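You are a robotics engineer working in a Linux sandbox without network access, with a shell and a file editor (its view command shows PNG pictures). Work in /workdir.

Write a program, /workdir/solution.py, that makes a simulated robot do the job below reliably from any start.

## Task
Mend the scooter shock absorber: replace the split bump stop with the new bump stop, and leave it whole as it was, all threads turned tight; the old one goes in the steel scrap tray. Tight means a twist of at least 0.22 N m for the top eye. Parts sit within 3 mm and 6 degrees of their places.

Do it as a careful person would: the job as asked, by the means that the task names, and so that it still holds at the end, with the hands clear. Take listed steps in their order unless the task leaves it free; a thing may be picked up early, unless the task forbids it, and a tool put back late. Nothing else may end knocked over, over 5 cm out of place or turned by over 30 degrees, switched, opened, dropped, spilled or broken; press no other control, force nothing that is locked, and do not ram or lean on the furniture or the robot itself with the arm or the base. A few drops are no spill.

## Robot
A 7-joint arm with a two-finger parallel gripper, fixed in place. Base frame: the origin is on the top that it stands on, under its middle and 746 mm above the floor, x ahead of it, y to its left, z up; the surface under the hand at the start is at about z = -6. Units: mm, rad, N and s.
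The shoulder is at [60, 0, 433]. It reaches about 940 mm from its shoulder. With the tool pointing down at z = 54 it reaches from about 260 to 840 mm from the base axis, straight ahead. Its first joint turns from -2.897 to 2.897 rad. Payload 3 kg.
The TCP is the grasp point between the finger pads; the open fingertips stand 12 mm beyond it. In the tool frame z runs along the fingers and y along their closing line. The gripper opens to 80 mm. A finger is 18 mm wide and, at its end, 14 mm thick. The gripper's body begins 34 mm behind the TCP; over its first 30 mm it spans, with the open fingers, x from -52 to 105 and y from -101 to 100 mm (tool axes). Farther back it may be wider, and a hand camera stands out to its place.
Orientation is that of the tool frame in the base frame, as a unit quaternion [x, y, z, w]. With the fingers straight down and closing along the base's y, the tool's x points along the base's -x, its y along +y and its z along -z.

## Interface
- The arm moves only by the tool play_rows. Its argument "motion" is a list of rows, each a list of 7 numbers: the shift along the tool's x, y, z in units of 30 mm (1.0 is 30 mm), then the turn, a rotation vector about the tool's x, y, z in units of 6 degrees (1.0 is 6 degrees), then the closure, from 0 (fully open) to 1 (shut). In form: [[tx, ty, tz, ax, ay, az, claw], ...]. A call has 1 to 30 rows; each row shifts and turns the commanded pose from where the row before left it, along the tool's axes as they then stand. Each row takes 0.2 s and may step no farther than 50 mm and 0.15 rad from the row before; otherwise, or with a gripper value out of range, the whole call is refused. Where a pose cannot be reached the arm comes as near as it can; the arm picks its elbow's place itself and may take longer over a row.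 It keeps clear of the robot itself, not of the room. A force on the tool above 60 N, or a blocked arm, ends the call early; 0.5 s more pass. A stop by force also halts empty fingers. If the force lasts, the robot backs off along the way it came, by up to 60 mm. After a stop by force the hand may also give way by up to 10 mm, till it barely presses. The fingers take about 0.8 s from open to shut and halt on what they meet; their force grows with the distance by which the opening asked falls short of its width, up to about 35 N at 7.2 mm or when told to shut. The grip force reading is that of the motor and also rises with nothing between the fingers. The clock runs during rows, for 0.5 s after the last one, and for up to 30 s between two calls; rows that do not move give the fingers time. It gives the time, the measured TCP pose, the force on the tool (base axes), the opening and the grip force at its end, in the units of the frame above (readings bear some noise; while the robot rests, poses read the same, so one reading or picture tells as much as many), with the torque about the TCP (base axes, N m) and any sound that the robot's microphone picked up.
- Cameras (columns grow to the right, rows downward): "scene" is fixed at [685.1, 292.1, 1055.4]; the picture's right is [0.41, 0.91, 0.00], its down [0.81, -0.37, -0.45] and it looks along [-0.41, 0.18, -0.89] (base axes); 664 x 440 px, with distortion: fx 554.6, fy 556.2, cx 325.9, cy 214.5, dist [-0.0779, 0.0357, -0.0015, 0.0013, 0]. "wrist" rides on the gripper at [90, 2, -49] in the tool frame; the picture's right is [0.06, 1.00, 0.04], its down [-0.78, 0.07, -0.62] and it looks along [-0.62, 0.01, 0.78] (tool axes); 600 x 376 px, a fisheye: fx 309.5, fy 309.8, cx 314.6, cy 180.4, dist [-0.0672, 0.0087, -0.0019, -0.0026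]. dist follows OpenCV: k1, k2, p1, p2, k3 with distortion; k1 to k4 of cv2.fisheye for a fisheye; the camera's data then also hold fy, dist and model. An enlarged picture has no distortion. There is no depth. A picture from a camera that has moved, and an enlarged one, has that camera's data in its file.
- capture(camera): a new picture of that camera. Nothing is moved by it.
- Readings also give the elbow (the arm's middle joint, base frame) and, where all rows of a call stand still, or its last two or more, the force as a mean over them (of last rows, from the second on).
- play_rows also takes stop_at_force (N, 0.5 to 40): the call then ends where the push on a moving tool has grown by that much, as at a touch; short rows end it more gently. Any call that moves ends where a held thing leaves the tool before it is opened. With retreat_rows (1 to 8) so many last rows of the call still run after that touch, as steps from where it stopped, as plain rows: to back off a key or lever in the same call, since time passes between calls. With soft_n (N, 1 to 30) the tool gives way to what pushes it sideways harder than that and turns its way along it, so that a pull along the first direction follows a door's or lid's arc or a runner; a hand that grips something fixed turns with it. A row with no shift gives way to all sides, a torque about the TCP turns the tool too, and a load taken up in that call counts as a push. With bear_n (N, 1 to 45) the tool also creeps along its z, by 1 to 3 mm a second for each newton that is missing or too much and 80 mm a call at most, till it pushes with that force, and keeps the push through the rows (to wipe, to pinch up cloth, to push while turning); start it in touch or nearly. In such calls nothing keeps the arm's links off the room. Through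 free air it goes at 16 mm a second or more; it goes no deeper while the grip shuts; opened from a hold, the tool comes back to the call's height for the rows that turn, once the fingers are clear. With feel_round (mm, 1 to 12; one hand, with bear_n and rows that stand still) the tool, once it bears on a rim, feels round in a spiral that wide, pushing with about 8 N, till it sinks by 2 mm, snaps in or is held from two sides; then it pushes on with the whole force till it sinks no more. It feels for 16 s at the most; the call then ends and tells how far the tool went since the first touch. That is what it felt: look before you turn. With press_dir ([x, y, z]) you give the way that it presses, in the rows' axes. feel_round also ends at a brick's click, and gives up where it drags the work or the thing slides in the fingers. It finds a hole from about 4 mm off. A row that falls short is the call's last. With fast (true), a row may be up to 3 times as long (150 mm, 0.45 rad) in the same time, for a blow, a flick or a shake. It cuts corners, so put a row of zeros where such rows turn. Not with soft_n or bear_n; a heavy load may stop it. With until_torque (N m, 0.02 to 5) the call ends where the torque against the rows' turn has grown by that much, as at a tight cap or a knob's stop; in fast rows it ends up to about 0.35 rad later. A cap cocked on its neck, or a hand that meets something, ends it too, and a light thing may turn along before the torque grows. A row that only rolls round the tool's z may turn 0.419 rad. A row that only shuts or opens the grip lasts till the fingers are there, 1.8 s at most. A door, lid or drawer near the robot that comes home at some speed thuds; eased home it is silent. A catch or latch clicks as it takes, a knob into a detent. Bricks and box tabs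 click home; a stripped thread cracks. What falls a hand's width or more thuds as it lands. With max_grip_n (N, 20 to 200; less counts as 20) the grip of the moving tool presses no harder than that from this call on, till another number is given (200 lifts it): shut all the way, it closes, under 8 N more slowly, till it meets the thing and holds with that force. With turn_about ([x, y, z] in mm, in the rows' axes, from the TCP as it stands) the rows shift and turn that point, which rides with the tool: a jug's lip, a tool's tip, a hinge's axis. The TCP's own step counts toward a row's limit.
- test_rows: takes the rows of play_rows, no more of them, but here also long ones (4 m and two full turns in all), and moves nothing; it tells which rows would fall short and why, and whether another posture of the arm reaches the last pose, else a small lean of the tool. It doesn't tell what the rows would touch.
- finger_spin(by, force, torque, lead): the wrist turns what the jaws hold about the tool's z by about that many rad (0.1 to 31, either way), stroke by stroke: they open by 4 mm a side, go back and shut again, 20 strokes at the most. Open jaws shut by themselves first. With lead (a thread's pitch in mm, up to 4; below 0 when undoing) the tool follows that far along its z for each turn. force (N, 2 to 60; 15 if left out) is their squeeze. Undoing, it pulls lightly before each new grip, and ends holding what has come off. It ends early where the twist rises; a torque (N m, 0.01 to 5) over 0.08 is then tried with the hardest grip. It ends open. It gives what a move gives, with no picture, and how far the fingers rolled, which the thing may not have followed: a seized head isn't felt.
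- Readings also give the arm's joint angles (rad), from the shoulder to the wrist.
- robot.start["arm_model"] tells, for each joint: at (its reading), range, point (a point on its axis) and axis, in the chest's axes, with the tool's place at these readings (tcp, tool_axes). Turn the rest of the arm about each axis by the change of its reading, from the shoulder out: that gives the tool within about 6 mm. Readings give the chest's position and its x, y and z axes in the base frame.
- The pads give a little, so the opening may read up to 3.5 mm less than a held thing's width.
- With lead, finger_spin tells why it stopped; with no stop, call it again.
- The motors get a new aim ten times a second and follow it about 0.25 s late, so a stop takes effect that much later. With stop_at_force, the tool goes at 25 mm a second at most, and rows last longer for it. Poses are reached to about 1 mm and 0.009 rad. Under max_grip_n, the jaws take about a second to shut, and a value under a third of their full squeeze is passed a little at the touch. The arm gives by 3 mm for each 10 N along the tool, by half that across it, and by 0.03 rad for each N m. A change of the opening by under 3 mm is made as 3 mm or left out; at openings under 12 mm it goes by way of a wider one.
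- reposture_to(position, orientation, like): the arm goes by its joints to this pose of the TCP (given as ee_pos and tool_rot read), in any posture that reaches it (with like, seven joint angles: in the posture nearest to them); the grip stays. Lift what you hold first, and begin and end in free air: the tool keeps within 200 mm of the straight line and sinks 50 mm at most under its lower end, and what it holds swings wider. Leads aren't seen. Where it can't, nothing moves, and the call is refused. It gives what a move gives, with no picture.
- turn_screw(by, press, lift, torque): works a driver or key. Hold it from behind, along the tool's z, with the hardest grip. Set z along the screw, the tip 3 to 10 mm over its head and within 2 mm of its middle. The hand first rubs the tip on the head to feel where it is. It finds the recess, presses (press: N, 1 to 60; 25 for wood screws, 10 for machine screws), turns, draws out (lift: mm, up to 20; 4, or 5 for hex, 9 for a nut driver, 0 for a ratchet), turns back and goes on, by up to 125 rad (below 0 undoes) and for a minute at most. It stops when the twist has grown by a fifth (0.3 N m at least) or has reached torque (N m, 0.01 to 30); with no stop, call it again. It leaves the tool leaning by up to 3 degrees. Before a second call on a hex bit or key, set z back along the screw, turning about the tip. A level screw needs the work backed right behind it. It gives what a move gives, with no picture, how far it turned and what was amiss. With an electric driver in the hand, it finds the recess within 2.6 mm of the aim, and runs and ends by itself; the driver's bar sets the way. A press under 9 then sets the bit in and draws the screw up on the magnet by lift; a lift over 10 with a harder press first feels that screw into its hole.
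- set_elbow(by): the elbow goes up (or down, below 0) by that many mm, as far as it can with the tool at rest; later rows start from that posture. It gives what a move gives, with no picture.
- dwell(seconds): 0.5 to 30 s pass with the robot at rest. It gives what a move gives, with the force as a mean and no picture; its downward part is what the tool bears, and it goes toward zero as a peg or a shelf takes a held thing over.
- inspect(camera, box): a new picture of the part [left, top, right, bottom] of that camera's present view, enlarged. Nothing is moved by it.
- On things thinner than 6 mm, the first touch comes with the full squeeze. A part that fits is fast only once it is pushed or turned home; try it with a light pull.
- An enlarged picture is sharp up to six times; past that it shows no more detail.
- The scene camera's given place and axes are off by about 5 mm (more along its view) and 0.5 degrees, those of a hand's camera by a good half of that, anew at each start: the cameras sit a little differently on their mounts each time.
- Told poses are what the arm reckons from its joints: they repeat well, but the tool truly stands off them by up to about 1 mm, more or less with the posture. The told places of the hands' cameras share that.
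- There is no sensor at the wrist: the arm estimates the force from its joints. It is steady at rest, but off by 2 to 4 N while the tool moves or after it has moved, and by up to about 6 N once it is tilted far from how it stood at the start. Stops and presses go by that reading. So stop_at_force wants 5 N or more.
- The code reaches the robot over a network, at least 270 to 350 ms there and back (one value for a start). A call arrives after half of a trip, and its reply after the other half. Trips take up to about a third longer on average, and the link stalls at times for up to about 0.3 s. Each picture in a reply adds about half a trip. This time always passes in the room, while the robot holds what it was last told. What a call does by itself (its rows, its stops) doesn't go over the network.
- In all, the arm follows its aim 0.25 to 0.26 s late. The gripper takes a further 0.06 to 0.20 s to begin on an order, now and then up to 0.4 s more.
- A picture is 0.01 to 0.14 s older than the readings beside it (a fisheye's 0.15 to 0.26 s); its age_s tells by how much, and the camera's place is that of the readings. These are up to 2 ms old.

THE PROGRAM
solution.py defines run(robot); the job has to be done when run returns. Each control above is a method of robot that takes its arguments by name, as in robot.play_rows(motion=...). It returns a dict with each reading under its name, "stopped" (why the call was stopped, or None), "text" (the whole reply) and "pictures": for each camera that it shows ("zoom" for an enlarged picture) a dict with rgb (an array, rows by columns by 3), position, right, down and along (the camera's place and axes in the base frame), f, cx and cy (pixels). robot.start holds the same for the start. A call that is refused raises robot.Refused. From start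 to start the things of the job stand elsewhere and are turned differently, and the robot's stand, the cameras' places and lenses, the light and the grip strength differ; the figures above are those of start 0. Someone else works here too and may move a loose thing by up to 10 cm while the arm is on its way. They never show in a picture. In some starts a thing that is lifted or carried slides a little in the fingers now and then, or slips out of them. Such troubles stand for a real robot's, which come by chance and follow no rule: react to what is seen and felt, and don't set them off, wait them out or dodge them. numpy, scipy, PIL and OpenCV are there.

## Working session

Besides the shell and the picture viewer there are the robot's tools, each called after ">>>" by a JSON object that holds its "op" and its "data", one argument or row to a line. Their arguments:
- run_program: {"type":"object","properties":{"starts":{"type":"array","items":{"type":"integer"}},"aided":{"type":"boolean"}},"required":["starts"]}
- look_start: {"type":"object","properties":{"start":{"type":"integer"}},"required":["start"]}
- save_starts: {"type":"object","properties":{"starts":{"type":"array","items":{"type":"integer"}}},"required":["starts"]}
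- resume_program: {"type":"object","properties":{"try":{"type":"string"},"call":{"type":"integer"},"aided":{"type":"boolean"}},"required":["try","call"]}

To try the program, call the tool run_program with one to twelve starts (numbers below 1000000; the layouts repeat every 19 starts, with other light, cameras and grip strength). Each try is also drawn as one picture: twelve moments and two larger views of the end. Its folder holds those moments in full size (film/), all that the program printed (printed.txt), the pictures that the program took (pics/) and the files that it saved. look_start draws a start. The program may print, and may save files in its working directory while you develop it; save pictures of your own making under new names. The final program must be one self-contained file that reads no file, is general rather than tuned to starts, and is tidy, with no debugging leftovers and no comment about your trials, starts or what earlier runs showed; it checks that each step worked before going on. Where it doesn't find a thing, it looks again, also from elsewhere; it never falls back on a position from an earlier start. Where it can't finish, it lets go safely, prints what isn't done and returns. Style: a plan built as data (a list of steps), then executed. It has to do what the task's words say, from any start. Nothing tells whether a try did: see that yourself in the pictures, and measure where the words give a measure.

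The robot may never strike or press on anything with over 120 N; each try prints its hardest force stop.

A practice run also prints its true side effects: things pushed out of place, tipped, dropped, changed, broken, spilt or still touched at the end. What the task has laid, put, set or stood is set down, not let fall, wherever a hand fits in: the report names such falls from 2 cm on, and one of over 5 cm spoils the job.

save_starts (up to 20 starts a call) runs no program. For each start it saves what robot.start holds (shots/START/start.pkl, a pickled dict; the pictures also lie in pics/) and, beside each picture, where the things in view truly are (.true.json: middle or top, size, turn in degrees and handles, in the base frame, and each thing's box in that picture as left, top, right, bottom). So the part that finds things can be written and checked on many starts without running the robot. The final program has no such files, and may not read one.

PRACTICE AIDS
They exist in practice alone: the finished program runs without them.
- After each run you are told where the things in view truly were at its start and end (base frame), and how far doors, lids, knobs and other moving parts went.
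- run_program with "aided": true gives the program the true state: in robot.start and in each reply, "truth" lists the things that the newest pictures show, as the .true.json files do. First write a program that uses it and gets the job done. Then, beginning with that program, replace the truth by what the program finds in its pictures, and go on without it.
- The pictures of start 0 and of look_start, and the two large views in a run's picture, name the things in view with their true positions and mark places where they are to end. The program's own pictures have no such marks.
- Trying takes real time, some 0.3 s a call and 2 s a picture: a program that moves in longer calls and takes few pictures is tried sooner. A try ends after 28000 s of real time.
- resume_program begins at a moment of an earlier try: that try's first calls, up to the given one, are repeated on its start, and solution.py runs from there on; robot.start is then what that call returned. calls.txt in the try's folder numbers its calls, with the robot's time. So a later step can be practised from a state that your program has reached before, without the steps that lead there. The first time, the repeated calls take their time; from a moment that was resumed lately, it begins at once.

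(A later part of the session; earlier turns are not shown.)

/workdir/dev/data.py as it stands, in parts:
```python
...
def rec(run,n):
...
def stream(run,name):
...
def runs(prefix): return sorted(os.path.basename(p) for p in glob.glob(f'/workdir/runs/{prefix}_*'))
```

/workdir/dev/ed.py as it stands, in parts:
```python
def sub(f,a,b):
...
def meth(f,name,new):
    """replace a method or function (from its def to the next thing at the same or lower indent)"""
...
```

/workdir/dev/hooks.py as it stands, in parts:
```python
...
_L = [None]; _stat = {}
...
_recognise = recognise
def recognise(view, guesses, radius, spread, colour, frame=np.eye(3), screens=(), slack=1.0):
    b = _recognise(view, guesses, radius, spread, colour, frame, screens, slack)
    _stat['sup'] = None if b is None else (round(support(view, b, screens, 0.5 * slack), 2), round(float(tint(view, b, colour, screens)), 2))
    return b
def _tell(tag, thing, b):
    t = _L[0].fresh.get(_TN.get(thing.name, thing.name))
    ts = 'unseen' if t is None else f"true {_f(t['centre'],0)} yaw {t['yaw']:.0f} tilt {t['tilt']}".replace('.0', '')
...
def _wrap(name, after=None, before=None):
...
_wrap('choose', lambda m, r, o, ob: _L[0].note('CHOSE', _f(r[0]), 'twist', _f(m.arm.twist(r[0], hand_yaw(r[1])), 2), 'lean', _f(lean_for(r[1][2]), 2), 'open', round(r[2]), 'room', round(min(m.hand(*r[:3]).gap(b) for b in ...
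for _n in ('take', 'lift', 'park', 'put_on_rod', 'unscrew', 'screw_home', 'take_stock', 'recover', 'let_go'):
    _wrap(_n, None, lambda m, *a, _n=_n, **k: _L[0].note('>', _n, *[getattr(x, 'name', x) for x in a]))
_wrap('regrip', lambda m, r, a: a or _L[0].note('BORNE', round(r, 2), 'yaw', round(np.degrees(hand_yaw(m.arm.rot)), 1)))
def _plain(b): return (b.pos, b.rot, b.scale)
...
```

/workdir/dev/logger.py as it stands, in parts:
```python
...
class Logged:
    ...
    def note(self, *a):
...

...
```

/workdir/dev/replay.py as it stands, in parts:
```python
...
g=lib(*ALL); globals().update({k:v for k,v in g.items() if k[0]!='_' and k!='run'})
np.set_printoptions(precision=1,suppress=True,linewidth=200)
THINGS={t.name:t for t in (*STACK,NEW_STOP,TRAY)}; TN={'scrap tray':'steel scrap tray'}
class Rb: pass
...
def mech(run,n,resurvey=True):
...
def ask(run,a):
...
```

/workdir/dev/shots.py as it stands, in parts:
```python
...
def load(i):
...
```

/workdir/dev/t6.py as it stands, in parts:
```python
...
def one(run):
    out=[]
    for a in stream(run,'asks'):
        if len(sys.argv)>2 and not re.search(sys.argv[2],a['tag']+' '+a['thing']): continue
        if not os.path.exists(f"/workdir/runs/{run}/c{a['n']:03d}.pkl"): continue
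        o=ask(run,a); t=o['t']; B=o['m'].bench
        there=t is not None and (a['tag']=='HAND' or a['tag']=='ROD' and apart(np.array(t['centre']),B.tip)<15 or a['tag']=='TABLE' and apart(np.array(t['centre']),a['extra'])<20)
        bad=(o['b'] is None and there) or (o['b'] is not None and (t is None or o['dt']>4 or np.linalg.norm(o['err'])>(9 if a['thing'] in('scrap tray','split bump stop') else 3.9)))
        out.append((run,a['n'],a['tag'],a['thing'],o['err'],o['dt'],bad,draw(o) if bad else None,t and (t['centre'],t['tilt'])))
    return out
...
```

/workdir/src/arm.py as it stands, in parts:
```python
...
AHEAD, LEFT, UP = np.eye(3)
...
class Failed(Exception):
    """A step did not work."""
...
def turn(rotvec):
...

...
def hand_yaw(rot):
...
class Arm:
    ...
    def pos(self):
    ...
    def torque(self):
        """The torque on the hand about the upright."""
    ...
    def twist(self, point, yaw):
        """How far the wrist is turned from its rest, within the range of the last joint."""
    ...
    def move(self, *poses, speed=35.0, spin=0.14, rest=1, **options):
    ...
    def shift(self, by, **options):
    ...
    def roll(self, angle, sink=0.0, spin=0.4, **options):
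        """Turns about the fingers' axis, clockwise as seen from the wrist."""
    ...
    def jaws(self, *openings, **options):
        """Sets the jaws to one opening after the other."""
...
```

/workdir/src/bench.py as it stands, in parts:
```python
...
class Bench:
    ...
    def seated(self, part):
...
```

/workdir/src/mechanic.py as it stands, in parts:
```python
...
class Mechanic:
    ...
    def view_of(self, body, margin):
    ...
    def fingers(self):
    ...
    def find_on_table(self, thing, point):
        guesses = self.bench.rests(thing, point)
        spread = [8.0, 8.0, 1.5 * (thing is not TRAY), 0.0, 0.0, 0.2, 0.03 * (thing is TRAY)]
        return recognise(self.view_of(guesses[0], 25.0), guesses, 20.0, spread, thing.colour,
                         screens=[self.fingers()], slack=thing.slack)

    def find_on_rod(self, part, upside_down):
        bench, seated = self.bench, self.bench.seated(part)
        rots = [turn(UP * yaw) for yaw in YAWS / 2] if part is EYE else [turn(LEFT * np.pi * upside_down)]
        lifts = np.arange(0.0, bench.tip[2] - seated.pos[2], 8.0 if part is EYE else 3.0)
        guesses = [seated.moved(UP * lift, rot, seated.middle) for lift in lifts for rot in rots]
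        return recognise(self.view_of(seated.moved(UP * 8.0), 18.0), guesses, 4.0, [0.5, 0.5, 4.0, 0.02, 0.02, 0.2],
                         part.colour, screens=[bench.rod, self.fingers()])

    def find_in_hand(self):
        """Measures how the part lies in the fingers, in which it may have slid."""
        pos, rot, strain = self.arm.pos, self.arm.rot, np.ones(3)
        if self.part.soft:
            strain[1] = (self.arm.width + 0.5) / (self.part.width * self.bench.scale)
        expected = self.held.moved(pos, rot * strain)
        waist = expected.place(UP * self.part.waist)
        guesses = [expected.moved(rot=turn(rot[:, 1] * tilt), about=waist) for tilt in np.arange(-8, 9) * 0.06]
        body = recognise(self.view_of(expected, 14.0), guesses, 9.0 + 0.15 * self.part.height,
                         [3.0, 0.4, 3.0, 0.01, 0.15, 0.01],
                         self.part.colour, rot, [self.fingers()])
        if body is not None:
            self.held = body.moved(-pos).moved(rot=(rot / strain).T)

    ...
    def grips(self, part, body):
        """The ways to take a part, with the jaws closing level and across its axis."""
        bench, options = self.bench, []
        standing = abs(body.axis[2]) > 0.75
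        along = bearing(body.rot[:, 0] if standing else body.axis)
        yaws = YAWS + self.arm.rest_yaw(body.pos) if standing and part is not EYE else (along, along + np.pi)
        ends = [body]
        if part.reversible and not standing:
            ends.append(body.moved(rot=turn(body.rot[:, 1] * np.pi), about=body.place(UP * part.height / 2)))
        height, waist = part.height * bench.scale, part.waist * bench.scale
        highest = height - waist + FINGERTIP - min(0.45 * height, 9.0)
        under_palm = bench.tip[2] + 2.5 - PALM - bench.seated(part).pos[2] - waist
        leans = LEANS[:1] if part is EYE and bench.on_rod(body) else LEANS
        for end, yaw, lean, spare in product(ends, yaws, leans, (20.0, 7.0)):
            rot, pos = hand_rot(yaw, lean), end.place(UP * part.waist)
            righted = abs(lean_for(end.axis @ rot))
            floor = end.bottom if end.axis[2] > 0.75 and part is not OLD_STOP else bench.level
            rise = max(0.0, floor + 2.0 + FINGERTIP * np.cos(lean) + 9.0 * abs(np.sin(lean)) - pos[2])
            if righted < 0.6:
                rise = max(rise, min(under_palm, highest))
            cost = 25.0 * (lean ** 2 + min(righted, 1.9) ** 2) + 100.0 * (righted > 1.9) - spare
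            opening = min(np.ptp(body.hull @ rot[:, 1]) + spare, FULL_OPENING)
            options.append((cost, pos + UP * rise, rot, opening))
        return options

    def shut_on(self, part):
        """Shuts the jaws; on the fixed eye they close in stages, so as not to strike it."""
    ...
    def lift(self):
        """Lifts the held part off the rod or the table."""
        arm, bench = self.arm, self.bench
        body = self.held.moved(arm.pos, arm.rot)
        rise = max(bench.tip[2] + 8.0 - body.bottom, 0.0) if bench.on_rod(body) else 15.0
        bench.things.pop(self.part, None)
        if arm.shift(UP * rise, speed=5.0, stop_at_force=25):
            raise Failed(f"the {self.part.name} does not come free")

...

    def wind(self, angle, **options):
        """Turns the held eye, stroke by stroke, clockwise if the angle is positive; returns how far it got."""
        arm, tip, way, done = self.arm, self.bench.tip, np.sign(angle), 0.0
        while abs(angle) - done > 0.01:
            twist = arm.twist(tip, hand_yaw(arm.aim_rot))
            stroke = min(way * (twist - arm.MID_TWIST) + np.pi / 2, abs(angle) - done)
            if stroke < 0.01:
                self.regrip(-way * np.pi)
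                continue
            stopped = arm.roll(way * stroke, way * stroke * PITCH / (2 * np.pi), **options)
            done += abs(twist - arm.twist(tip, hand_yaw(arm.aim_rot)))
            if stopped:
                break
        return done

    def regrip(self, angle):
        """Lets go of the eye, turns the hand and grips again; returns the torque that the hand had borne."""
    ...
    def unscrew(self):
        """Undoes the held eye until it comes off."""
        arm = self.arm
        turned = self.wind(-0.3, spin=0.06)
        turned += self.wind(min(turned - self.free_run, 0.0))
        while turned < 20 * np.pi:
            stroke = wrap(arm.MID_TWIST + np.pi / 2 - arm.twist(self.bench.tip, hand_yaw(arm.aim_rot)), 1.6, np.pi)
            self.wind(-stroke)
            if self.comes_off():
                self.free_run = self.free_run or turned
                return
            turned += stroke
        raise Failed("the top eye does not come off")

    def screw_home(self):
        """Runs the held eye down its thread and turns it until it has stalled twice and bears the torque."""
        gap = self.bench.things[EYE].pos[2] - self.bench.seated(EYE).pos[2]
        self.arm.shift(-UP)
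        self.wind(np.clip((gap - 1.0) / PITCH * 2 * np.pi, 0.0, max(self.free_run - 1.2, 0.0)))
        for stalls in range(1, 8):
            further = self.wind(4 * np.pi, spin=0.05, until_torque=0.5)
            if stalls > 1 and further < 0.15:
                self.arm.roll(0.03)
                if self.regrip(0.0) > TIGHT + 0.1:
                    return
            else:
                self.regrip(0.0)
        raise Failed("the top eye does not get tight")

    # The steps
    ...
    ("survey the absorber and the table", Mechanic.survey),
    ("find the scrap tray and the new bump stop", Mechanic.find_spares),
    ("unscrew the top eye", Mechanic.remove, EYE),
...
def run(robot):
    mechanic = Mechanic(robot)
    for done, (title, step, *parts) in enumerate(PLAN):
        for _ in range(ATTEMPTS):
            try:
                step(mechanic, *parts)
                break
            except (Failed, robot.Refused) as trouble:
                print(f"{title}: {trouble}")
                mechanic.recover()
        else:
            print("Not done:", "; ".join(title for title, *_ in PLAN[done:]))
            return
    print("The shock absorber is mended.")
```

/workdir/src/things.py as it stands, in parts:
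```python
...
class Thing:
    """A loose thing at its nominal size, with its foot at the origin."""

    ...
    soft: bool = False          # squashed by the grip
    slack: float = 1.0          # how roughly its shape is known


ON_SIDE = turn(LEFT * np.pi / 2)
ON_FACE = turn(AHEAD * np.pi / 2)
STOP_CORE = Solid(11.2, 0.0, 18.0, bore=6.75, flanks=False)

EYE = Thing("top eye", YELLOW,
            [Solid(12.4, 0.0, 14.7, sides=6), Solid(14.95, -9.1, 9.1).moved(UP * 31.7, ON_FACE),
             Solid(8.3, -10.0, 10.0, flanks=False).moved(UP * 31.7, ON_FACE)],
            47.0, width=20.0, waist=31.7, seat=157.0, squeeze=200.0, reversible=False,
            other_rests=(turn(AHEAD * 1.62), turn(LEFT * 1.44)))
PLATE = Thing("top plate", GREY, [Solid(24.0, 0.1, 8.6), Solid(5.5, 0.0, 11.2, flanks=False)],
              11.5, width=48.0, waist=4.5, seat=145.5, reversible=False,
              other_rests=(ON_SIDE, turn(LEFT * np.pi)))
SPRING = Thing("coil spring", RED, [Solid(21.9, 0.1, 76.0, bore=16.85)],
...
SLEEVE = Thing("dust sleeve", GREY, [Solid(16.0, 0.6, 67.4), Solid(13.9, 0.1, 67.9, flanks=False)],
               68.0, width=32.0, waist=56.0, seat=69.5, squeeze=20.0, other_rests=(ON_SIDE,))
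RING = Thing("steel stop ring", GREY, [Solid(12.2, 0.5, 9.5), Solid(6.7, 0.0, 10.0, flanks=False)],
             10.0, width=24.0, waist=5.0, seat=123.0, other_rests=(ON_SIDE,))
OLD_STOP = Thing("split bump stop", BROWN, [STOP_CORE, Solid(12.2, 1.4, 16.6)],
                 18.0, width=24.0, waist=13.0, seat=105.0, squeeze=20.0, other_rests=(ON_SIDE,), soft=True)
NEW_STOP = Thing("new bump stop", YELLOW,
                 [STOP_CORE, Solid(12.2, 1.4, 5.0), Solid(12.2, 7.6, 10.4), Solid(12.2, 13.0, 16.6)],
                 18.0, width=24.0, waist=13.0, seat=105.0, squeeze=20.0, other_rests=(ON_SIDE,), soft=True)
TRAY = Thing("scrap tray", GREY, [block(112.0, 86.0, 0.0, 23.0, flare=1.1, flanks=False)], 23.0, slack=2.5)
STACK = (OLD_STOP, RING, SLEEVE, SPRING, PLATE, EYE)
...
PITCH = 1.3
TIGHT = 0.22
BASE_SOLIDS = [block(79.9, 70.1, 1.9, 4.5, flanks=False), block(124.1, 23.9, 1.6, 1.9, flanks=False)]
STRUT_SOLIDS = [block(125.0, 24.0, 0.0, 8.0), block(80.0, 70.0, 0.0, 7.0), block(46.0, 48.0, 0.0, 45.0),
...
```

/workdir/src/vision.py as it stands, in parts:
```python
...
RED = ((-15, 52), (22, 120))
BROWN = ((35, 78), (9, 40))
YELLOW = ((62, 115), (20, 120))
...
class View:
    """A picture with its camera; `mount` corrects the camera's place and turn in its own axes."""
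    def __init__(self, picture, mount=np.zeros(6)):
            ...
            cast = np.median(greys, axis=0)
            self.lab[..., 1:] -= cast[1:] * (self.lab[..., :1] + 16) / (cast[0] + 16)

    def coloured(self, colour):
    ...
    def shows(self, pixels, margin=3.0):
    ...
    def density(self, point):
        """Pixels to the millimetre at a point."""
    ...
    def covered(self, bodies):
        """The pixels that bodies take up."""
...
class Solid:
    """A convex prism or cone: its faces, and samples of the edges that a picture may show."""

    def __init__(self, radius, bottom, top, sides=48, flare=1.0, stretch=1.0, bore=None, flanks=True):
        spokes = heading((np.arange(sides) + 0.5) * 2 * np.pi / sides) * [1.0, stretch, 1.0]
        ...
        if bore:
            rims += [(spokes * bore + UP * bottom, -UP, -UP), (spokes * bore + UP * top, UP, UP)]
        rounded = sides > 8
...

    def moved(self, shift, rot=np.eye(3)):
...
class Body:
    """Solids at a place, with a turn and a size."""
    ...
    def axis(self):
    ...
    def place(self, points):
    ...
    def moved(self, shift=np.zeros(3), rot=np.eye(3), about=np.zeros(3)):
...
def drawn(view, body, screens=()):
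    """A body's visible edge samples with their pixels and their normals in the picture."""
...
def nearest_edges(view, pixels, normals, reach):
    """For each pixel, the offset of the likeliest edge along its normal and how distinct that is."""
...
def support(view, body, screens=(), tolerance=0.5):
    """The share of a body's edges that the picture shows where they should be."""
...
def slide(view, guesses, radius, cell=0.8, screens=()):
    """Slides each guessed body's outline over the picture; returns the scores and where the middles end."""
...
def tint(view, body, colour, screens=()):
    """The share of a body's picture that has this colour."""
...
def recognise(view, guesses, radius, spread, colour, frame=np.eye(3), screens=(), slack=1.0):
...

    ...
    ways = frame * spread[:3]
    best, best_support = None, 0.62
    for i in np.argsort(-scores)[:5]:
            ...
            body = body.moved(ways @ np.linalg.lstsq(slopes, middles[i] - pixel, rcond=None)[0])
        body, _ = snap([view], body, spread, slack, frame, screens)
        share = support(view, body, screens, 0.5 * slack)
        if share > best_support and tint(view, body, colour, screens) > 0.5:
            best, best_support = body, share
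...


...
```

View /workdir/dev/a.png

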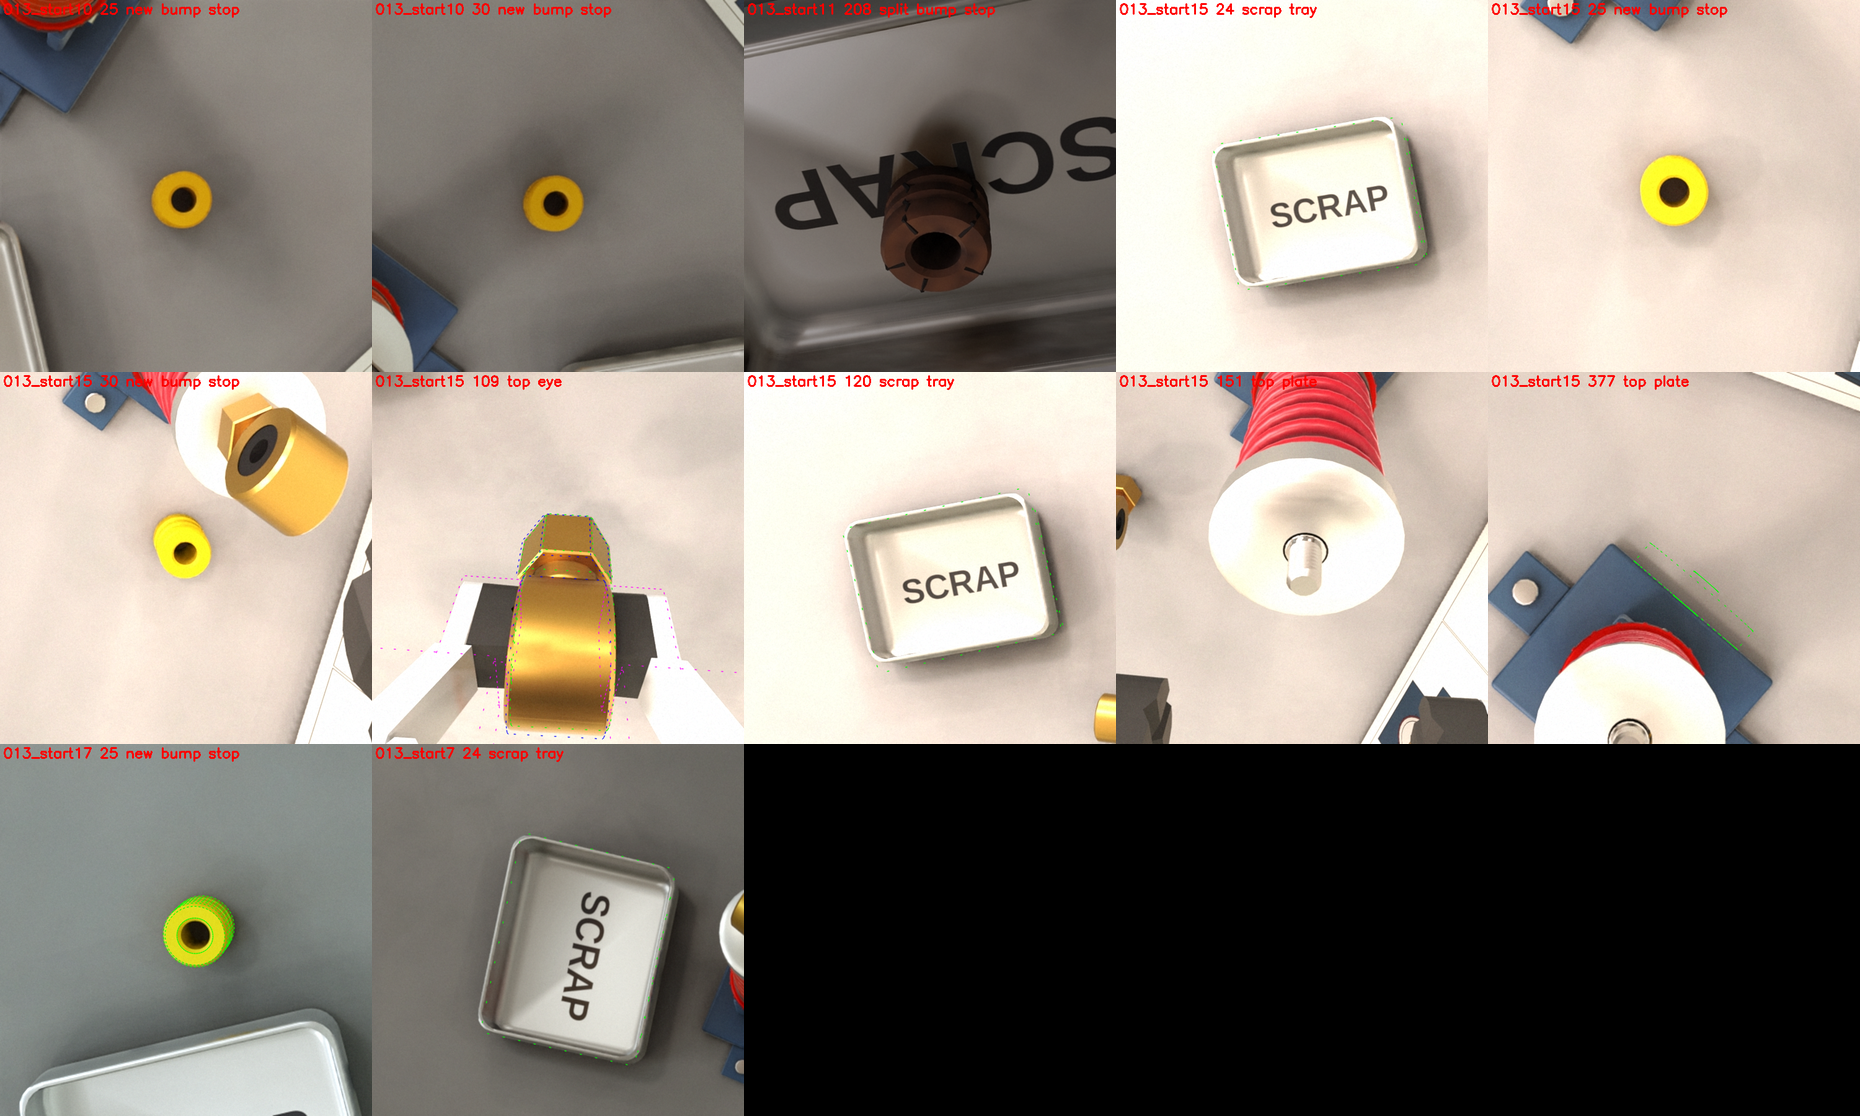

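```bash
cd /workdir/dev && python3 - <<'E'
from ed import *
sub('vision',"BROWN = ((35, 78), (9, 40))","BROWN = ((15, 85), (6, 45))")
sub('vision','''            self.lab[..., 1:] -= cast[1:] * (self.lab[..., :1] + 16) / (cast[0] + 16)
''','''            unclipped = np.clip((100.0 - self.lab[..., :1]) / 5.0, 0.0, 1.0)
            self.lab[..., 1:] -= cast[1:] * unclipped * (self.lab[..., :1] + 16) / (cast[0] + 16)
''')
E
cat > t10.py <<'E'
"""collect candidate fits (true and false) with per-sample edge data"""
from replay import *
from multiprocessing import Pool
cv2.setNumThreads(1)
def one(run):
    out=[]; rng=np.random.default_rng(1); cur={}
    def spy(view,body,screens=(),tolerance=0.5):
        th,T=cur['th'],cur['T']; t=T.get(TN.get(th.name,th.name)); c=body.place(UP*th.height/2)
        d=np.linalg.norm(c-t['centre']) if t else 99; tl=np.degrees(np.arccos(np.clip(body.axis[2],-1,1)))
        dt=min(abs(tl-t['tilt']),abs(180-tl-t['tilt']) if th.reversible else 999) if t else 99
        out.append(dict(run=run,n=cur['n'],ask=cur['ask'],tag=cur['tag'],thing=th.name,d=d,dt=dt,pose=(body.pos,body.rot,body.scale),tol=tolerance,sup=support(view,body,screens,tolerance),tint=tint(view,body,th.colour,screens),dens=view.density(body.middle)))
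        return 0
    g['support']=spy; cnt={}
    for a in stream(run,'asks'):
        k=(a['tag'],a['thing']); cnt[k]=cnt.get(k,0)+1
        if cnt[k]>4 or not os.path.exists(f"/workdir/runs/{run}/c{a['n']:03d}.pkl"): continue
        cur.update(th=THINGS[a['thing']],T=rec(run,a['n'])['T'],n=a['n'],tag=a['tag'],ask=len(out)); o=ask(run,a); m=o['m']
        if a['tag']=='TABLE':
            for th in (PLATE,RING,SLEEVE):
                if th.name!=a['thing'] and rng.random()<.6: cur.update(th=th,ask=len(out)); m.find_on_table(th,a['extra']+np.r_[rng.normal(0,22,2),0])
        if a['tag']=='ROD':
            S=[NEW_STOP if a['thing']=='new bump stop' else OLD_STOP,*STACK[1:]]; i=[s.name for s in S].index(a['thing'])
            if i<5: cur.update(th=S[i+1],ask=len(out)); m.find_on_rod(S[i+1],False)
    return out
R=sum(Pool(2).map(one,sum([runs(p) for p in sys.argv[1].split(',')],[]),1),[]); pickle.dump(R,open('cands.pkl','wb'))
from collections import defaultdict
A=defaultdict(list)
for r in R: A[r['run'],r['ask']].append(r)
P=defaultdict(list);N=defaultdict(list);W=defaultdict(list)
for c in A.values():
    k=(c[0]['tag'],c[0]['thing']); ok=[r for r in c if r['d']<(10 if k[1]=='scrap tray' else 6) and r['dt']<6]
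    if ok:
        b=max(ok,key=lambda r:r['sup']); P[k].append((b['sup'],b['tint'])); w=[r['sup'] for r in c if r['dt']>12]
        if w: W[k].append(b['sup']-max(w))
    elif min(r['d'] for r in c)>15 and k[1]!='scrap tray': N[k].append(max(r['sup']*(r['tint']>.5) for r in c))
np.set_printoptions(precision=2)
for k in sorted({*P,*N}):
    p=np.array(P[k]).reshape(-1,2); print(*k,len(p),'sup',np.sort(p[:,0])[:3],'tint',np.sort(p[:,1])[:2],'margin',np.sort(W[k])[:2],'| neg',len(N[k]),np.sort(N[k])[::-1][:3])
E
export OMP_NUM_THREADS=1 OPENBLAS_NUM_THREADS=1; time python3 t10.py 012,013
```

```text
Traceback (most recent call last):
  File "/workdir/dev/t10.py", line 25, in <module>
    R=sum(Pool(2).map(one,sum([runs(p) for p in sys.argv[1].split(',')],[]),1),[]); pickle.dump(R,open('cands.pkl','wb'))
          ~~~~~~~~~~~^^^^^^^^^^^^^^^^^^^^^^^^^^^^^^^^^^^^^^^^^^^^^^^^^^^^^^^^^
multiprocessing.pool.MaybeEncodingError: Error sending result: '<multiprocessing.pool.ExceptionWithTraceback object at 0x7fe5dacec440>'. Reason: 'PicklingError("Can't pickle <class 'lib.Failed'>: import of module 'lib' failed")'

real	0m15.156s
user	0m28.689s
sys	0m1.016s
```

```bash
cd /workdir/dev && sed -i "s/    g\['support'\]=spy; cnt={}/    g['support']=support; mech(run,pics(run)[10]); g['support']=spy; cnt={}/" t10.py; export OMP_NUM_THREADS=1 OPENBLAS_NUM_THREADS=1; time python3 t10.py 012,013
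```

```text
HAND coil spring 30 sup [0.4  0.9  0.91] tint [0.72 0.77] margin [-0.02  0.36] | neg 0 []
HAND dust sleeve 30 sup [0.79 0.82 0.82] tint [0.98 1.  ] margin [0.37 0.39] | neg 0 []
HAND new bump stop 20 sup [0.73 0.78 0.82] tint [0.83 0.89] margin [0.16 0.16] | neg 0 []
HAND split bump stop 1 sup [0.83] tint [0.92] margin [] | neg 0 []
HAND steel stop ring 31 sup [0.82 0.83 0.86] tint [0.99 1.  ] margin [0.11 0.24] | neg 0 []
HAND top eye 27 sup [0.89 0.89 0.9 ] tint [0.71 0.72] margin [0.08 0.18] | neg 0 []
HAND top plate 28 sup [0.81 0.82 0.85] tint [0.96 0.99] margin [0.34 0.35] | neg 0 []
ROD coil spring 30 sup [0.94 0.95 0.95] tint [0.85 0.85] margin [] | neg 32 [0. 0. 0.]
ROD dust sleeve 31 sup [0.9  0.91 0.93] tint [0.99 1.  ] margin [] | neg 33 [0.37 0.36 0.36]
ROD new bump stop 16 sup [0.79 0.79 0.8 ] tint [0.98 0.99] margin [] | neg 1 [0.]
ROD split bump stop 17 sup [0.86 0.86 0.87] tint [0.9  0.91] margin [] | neg 0 []
ROD steel stop ring 32 sup [0.95 0.95 0.96] tint [0.98 0.98] margin [] | neg 34 [0.42 0.42 0.38]
ROD top eye 53 sup [0.9  0.91 0.91] tint [0.78 0.78] margin [] | neg 34 [0. 0. 0.]
ROD top plate 32 sup [0.92 0.94 0.94] tint [0.98 0.98] margin [] | neg 30 [0.47 0.46 0.43]
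TABLE coil spring 36 sup [0.92 0.93 0.94] tint [0.89 0.9 ] margin [0.29 0.32] | neg 0 []
TABLE dust sleeve 34 sup [0.74 0.76 0.77] tint [0.99 1.  ] margin [0.21 0.24] | neg 124 [0.62 0.62 0.61]
TABLE new bump stop 44 sup [0.4  0.52 0.56] tint [0.94 0.94] margin [0.02 0.09] | neg 6 [0.23 0.22 0.11]
TABLE scrap tray 47 sup [0.68 0.68 0.7 ] tint [0.95 0.96] margin [] | neg 0 []
TABLE split bump stop 26 sup [0.69 0.69 0.71] tint [0.66 0.75] margin [0.02 0.04] | neg 0 []
TABLE steel stop ring 34 sup [0.87 0.87 0.88] tint [0.97 0.99] margin [0.38 0.38] | neg 142 [0.69 0.67 0.67]
TABLE top eye 39 sup [0.7  0.71 0.81] tint [0.79 0.79] margin [0.25 0.35] | neg 1 [0.22]
TABLE top plate 31 sup [0.9  0.9  0.91] tint [1. 1.] margin [-0.  0.] | neg 189 [0.67 0.63 0.63]
real	1m58.852s
user	3m45.429s
sys	0m6.488s
```

```bash
cd /workdir/dev && cat > t11.py <<'E'
from replay import *
from multiprocessing import Pool
from collections import defaultdict
cv2.setNumThreads(1)
R=pickle.load(open('cands.pkl','rb'))
def slopes(view,pixels,normals,reach):
    offsets=np.arange(-np.ceil(reach)-2,np.ceil(reach)+3); along=normals[:,::-1]*[1.,-1.]; p=0
    for aside in(-3,-1.5,0,1.5,3): p=p+cv2.remap(view.lab,((pixels+along*aside)[:,None]+normals[:,None]*offsets[:,None]).astype(np.float32),None,cv2.INTER_LINEAR,borderMode=cv2.BORDER_REPLICATE)/5
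    return np.linalg.norm(p[:,2:]-p[:,:-2],axis=2)/2
def variants(view,body,screens,tol):
    _,px,nm=drawn(view,body,screens); sh=view.shows(px)
    if sh.sum()<max(12,.4*len(sh)): return [0]*6
    px,nm=px[sh],nm[sh]; reach=max(1.5,tol*view.density(body.middle)); off,dis=nearest_edges(view,px,nm,reach); near=np.abs(off)<reach
    s=np.sqrt(dis/(1-dis+1e-9)); v0=near*np.clip(2*dis-.4,0,1)
    floor=np.quantile(slopes(view,px,nm,reach+6),.3,axis=1)
    s1=np.maximum(s-floor,0); v1=near*np.clip(2*s1**2/(s1**2+1)-.4,0,1)
    s2=np.maximum(s-2*floor,0); v2=near*np.clip(s2,0,1)
    mask=view.covered([body]); k=np.clip(np.rint(np.stack([px+3*nm,px-3*nm])).astype(int),0,view.size-1); sil=~mask[k[...,1],k[...,0]].all(0)
    mix=lambda v:.7*v[sil].mean()+.3*v.mean() if sil.any() else 0
    return [v0.mean(),v1.mean(),v2.mean(),mix(v0),mix(v1),mix(v2)]
def one(run):
    out=[];last=None
    for r in R:
        if r['run']!=run or r['tag']!='TABLE': continue
        if r['n']!=last: m,rr=mech(run,r['n']); v=View(rr['pic'],m.mount); last=r['n']
        out.append(dict(r,v=variants(v,Body(THINGS[r['thing']].solids,*r['pose']),[m.fingers()],r['tol'])))
    return out
Q=sum(Pool(2).map(one,sorted({r['run'] for r in R}),1),[])
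A=defaultdict(list)
for r in Q: A[r['run'],r['ask']].append(r)
np.set_printoptions(precision=2)
for j in range(6):
    P=defaultdict(list);N=defaultdict(list);W=defaultdict(list)
    for c in A.values():
        k=c[0]['thing']; ok=[r for r in c if r['d']<(10 if k=='scrap tray' else 6) and r['dt']<6]
        if ok:
            b=max(r['v'][j] for r in ok); P[k].append(b); w=[r['v'][j] for r in c if r['dt']>12]
            if w: W[k].append(b-max(w))
        elif min(r['d'] for r in c)>15 and k!='scrap tray': N[k].append(max(r['v'][j]*(r['tint']>.5) for r in c))
    print(j,' | '.join(f"{k[-9:]} {min(P[k]):.2f} m{min(W[k],default=0):.2f} n{max(N[k],default=0):.2f}" for k in sorted(P)))
E
export OMP_NUM_THREADS=1 OPENBLAS_NUM_THREADS=1; time python3 t11.py
```

```text
0 il spring 0.92 m0.29 n0.00 | st sleeve 0.74 m0.21 n0.62 | bump stop 0.40 m0.02 n0.23 | crap tray 0.68 m0.00 n0.00 | bump stop 0.69 m0.02 n0.00 | stop ring 0.87 m0.38 n0.69 | top eye 0.70 m0.25 n0.22 | top plate 0.90 m-0.00 n0.67
1 il spring 0.92 m0.31 n0.00 | st sleeve 0.65 m0.11 n0.60 | bump stop 0.35 m0.00 n0.18 | crap tray 0.53 m0.00 n0.00 | bump stop 0.62 m0.05 n0.00 | stop ring 0.79 m0.36 n0.64 | top eye 0.69 m0.28 n0.20 | top plate 0.90 m-0.00 n0.65
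2 il spring 0.93 m0.32 n0.00 | st sleeve 0.62 m0.12 n0.60 | bump stop 0.32 m-0.01 n0.17 | crap tray 0.54 m0.00 n0.00 | bump stop 0.60 m0.04 n0.00 | stop ring 0.77 m0.37 n0.65 | top eye 0.67 m0.25 n0.21 | top plate 0.90 m-0.01 n0.63
3 il spring 0.93 m0.31 n0.00 | st sleeve 0.74 m0.21 n0.62 | bump stop 0.42 m-0.14 n0.28 | crap tray 0.68 m0.00 n0.00 | bump stop 0.78 m0.06 n0.00 | stop ring 0.77 m0.24 n0.76 | top eye 0.70 m0.22 n0.30 | top plate 0.83 m-0.00 n0.70
4 il spring 0.93 m0.33 n0.00 | st sleeve 0.65 m0.14 n0.60 | bump stop 0.40 m-0.14 n0.25 | crap tray 0.53 m0.00 n0.00 | bump stop 0.67 m0.01 n0.00 | stop ring 0.68 m0.28 n0.68 | top eye 0.69 m0.23 n0.26 | top plate 0.83 m-0.00 n0.68
5 il spring 0.93 m0.34 n0.00 | st sleeve 0.68 m0.20 n0.61 | bump stop 0.39 m-0.15 n0.25 | crap tray 0.54 m0.00 n0.00 | bump stop 0.66 m0.01 n0.00 | stop ring 0.66 m0.27 n0.66 | top eye 0.69 m0.22 n0.28 | top plate 0.82 m-0.01 n0.65
real	0m27.616s
user	0m51.527s
sys	0m2.180s
```

```bash
cd /workdir/dev && python3 - <<'E'
from ed import *
V='vision';T='things';M='mechanic'
sub(V,"bore=None, flanks=True","bore=None, sunk=0.0, flanks=True")
sub(V,"[(spokes * bore + UP * bottom, -UP, -UP), (spokes * bore + UP * top, UP, UP)]","[(spokes * bore + UP * (bottom + sunk), -UP, -UP), (spokes * bore + UP * (top - sunk), UP, UP)]")
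sub(T,"Solid(11.2, 0.0, 18.0, bore=6.75, flanks=False)","Solid(11.2, 0.0, 18.0, bore=5.45, sunk=1.1, flanks=False)")
sub(V,'''def recognise(view, guesses, radius, spread, colour, frame=np.eye(3), screens=(), slack=1.0):
    """The body that the picture shows within `radius` of one of the guesses, or None.

    `slack` widens all tolerances, for a thing whose shape is only roughly known.
    """
    scores, middles = slide(view, guesses, radius, 0.8 * slack, screens)''','''def recognise(view, thing, guesses, radius, spread, screens, frame=np.eye(3)):
    """The thing's body as the picture shows it within `radius` of one of the guesses, or None."""
    scores, middles = slide(view, guesses, radius, 0.8 * thing.slack, screens)''')
sub(V,"best, best_support = None, 0.62","best, best_support = None, thing.least_support")
sub(V,'''spread, slack, frame, screens)
        share = support(view, body, screens, 0.5 * slack)
        if share > best_support and tint(view, body, colour, screens) > 0.5:''','''spread, thing.slack, frame, screens)
        share = support(view, body, screens, 0.5 * thing.slack)
        if share > best_support and tint(view, body, thing.colour, screens) > 0.55:''')
sub(M,'''recognise(self.view_of(guesses[0], 25.0), guesses, 20.0, spread, thing.colour,
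                         screens=[self.fingers()], slack=thing.slack)''','''recognise(self.view_of(guesses[0], 25.0), thing, guesses, 20.0, spread, [self.fingers()])''')
sub(M,'''recognise(self.view_of(seated.moved(UP * 8.0), 18.0), guesses, 4.0, [0.5, 0.5, 4.0, 0.02, 0.02, 0.2],
                         part.colour, screens=[bench.rod, self.fingers()])''','''recognise(self.view_of(seated.moved(UP * 8.0), 18.0), part, guesses, 4.0,
                         [0.5, 0.5, 4.0, 0.02, 0.02, 0.2], [bench.rod, self.fingers()])''')
sub(M,"self.view_of(expected, 14.0), guesses,","self.view_of(expected, 14.0), self.part, guesses,")
sub(M,''',
                         self.part.colour, rot, [self.fingers()])''',''', [self.fingers()], rot)''')
sub(T,"how roughly its shape is known\n","how roughly its shape is known\n    least_support: float = 0.55     # the share of its edges that a picture must show\n")
sub(T,"other_rests=(ON_SIDE, turn(LEFT * np.pi)))","other_rests=(ON_SIDE, turn(LEFT * np.pi)), least_support=0.72)")
sub(T,"seat=69.5, squeeze=20.0, other_rests=(ON_SIDE,))","seat=69.5, squeeze=20.0, other_rests=(ON_SIDE,), least_support=0.65)")
sub(T,"seat=123.0, other_rests=(ON_SIDE,))","seat=123.0, other_rests=(ON_SIDE,), least_support=0.72)")
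sub(T,"23.0, slack=2.5)","23.0,\n             slack=2.5, least_support=0.62)")
sub(M,"floor = end.bottom if end.axis[2] > 0.75 and part is not OLD_STOP else bench.level","floor = max(end.bottom, bench.level) if end.axis[2] > 0.75 and part is not OLD_STOP else bench.level")
# tightening
sub(M,'''    def wind(self, angle, **options):
        """Turns the held eye, stroke by stroke, clockwise if the angle is positive; returns how far it got."""''','''    def wind(self, angle, spin=0.4, torque=None):
        """Turns the held eye, stroke by stroke, clockwise if the angle is positive, or until it bears a torque."""''')
sub(M,'''abs(angle) - done)
            if stroke < 0.01:
                self.regrip(-way * np.pi)
                continue
            stopped = arm.roll(way * stroke, way * stroke * PITCH / (2 * np.pi), **options)
            done += abs(twist - arm.twist(tip, hand_yaw(arm.aim_rot)))
            if stopped:
                break
        return done
''','''abs(angle) - done, 29.9 * spin)
            if stroke < 0.01:
                arm.jaws(2.3 * EYE.width * self.bench.scale)
                arm.roll(-way * np.pi)
                self.shut_on(EYE)
                continue
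            limit = {"until_torque": max(torque - arm.torque, 0.1)} if torque else {}
            if arm.roll(way * stroke, way * stroke * PITCH / (2 * np.pi), spin, **limit):
                return
            done += stroke
''')
meth(M,'regrip','')
meth(M,'screw_home','''
    def screw_home(self):
        """Runs the held eye down its thread until it stalls and, at rest, bears well over the torque asked."""
        arm = self.arm
        gap = self.bench.things[EYE].pos[2] - self.bench.seated(EYE).pos[2]
        arm.shift(-UP)
        self.wind(np.clip((gap - 1.0) / PITCH * 2 * np.pi, 0.0, max(self.free_run - 1.2, 0.0)))
        for _ in range(5):
            self.wind(5 * np.pi, spin=0.05, torque=TIGHTENING_TORQUE)
            for _ in range(4):
                arm.roll(0.015)
                if arm.torque > TIGHTENING_TORQUE:
                    return
        raise Failed("the top eye does not get tight")
''')
sub(M,'''        turned = self.wind(-0.3, spin=0.06)
        turned += self.wind(min(turned - self.free_run, 0.0))
''','''        turned = max(self.free_run, 0.3)
        self.wind(-0.3, spin=0.06)
        self.wind(0.3 - turned)
''')
sub(T,"TIGHT = 0.22\n","TIGHTENING_TORQUE = 0.5     # N m: the 0.22 asked for, plus what the arm's own friction may add to the reading\n")
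sub(M,'''        if arm.shift(UP * rise, speed=5.0, stop_at_force=25):
            raise''','''        top = arm.aim_pos + UP * rise
        if all(arm.move((top, arm.aim_rot), speed=5.0, stop_at_force=25) for _ in range(3)):
            raise''')
H='/workdir/dev/hooks.py'
sub(H,'''def recognise(view, guesses, radius, spread, colour, frame=np.eye(3), screens=(), slack=1.0):
    b = _recognise(view, guesses, radius, spread, colour, frame, screens, slack)
''','''def recognise(view, thing, guesses, radius, spread, screens, frame=np.eye(3)):
    b = _recognise(view, thing, guesses, radius, spread, screens, frame); slack = thing.slack; colour = thing.colour
''')
sub(H,"_wrap('regrip', lambda m, r, a: a or _L[0].note('BORNE', round(r, 2), 'yaw', round(np.degrees(hand_yaw(m.arm.rot)), 1)))","_wrap('screw_home', lambda m, r: _L[0].note('BORNE', m.arm.torque, 'yaw', round(np.degrees(hand_yaw(m.arm.rot)), 1)))")
E
export OMP_NUM_THREADS=1 OPENBLAS_NUM_THREADS=1; python3 t6.py 012,013 "bump" | cut -c1-130; sed -i "s/if cnt\[k\]>4 or/if cnt[k]>4 or (len(sys.argv)>2 and not re.search(sys.argv[2],a['thing'])) or/" t10.py; python3 t10.py 012,013 bump | grep bump
```

```text
BAD 012_start4 209 HAND new bump stop [ 1.8 -0.2 -4.1] 4.915243621327628 ([282.0, 281.0, 198.0], 0)
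BAD 012_start4 221 HAND new bump stop [-0.8  0.4 -0.3] 5.655499672481097 ([282.0, 280.0, 205.0], 19)
BAD 013_start17 25 TABLE new bump stop [1.5 2.1 3.5] 0.0 ([543.0, 405.0, 7.0], 0)
HAND new bump stop 18 mean [0.2 0.1 0.4 0.4] max [1.5 1.4 1.6 1.6]
HAND split bump stop 1 mean [-0.2  0.6 -1.5  1.1] max [0.2 0.6 1.5 1.1]
ROD new bump stop 16 mean [0.  0.1 0.2 0.2] max [1.4 1.1 1.3 0.5]
ROD split bump stop 17 mean [-0.1  0.   0.4  0.1] max [1.3 1.2 1.5 0.4]
TABLE new bump stop 80 mean [ 0.2 -0.1 -0.3  0. ] max [3.3 2.2 2.3 0. ]
TABLE split bump stop 45 mean [-0.9 -0.2  2.   0. ] max [2.2 1.3 4.5 0. ]
HAND new bump stop 20 sup [0.73 0.78 0.8 ] tint [0.79 0.85] margin [0.12 0.21] | neg 0 []
HAND split bump stop 1 sup [0.97] tint [0.85] margin [] | neg 0 []
ROD new bump stop 16 sup [0.77 0.77 0.78] tint [0.99 1.  ] margin [] | neg 1 [0.]
ROD split bump stop 17 sup [0.82 0.82 0.83] tint [0.93 0.94] margin [] | neg 0 []
TABLE new bump stop 44 sup [0.63 0.68 0.68] tint [0.85 0.85] margin [0.3  0.32] | neg 6 [0.22 0.2  0.11]
TABLE split bump stop 28 sup [0.79 0.83 0.83] tint [0.59 0.68] margin [0.24 0.25] | neg 0 []
```

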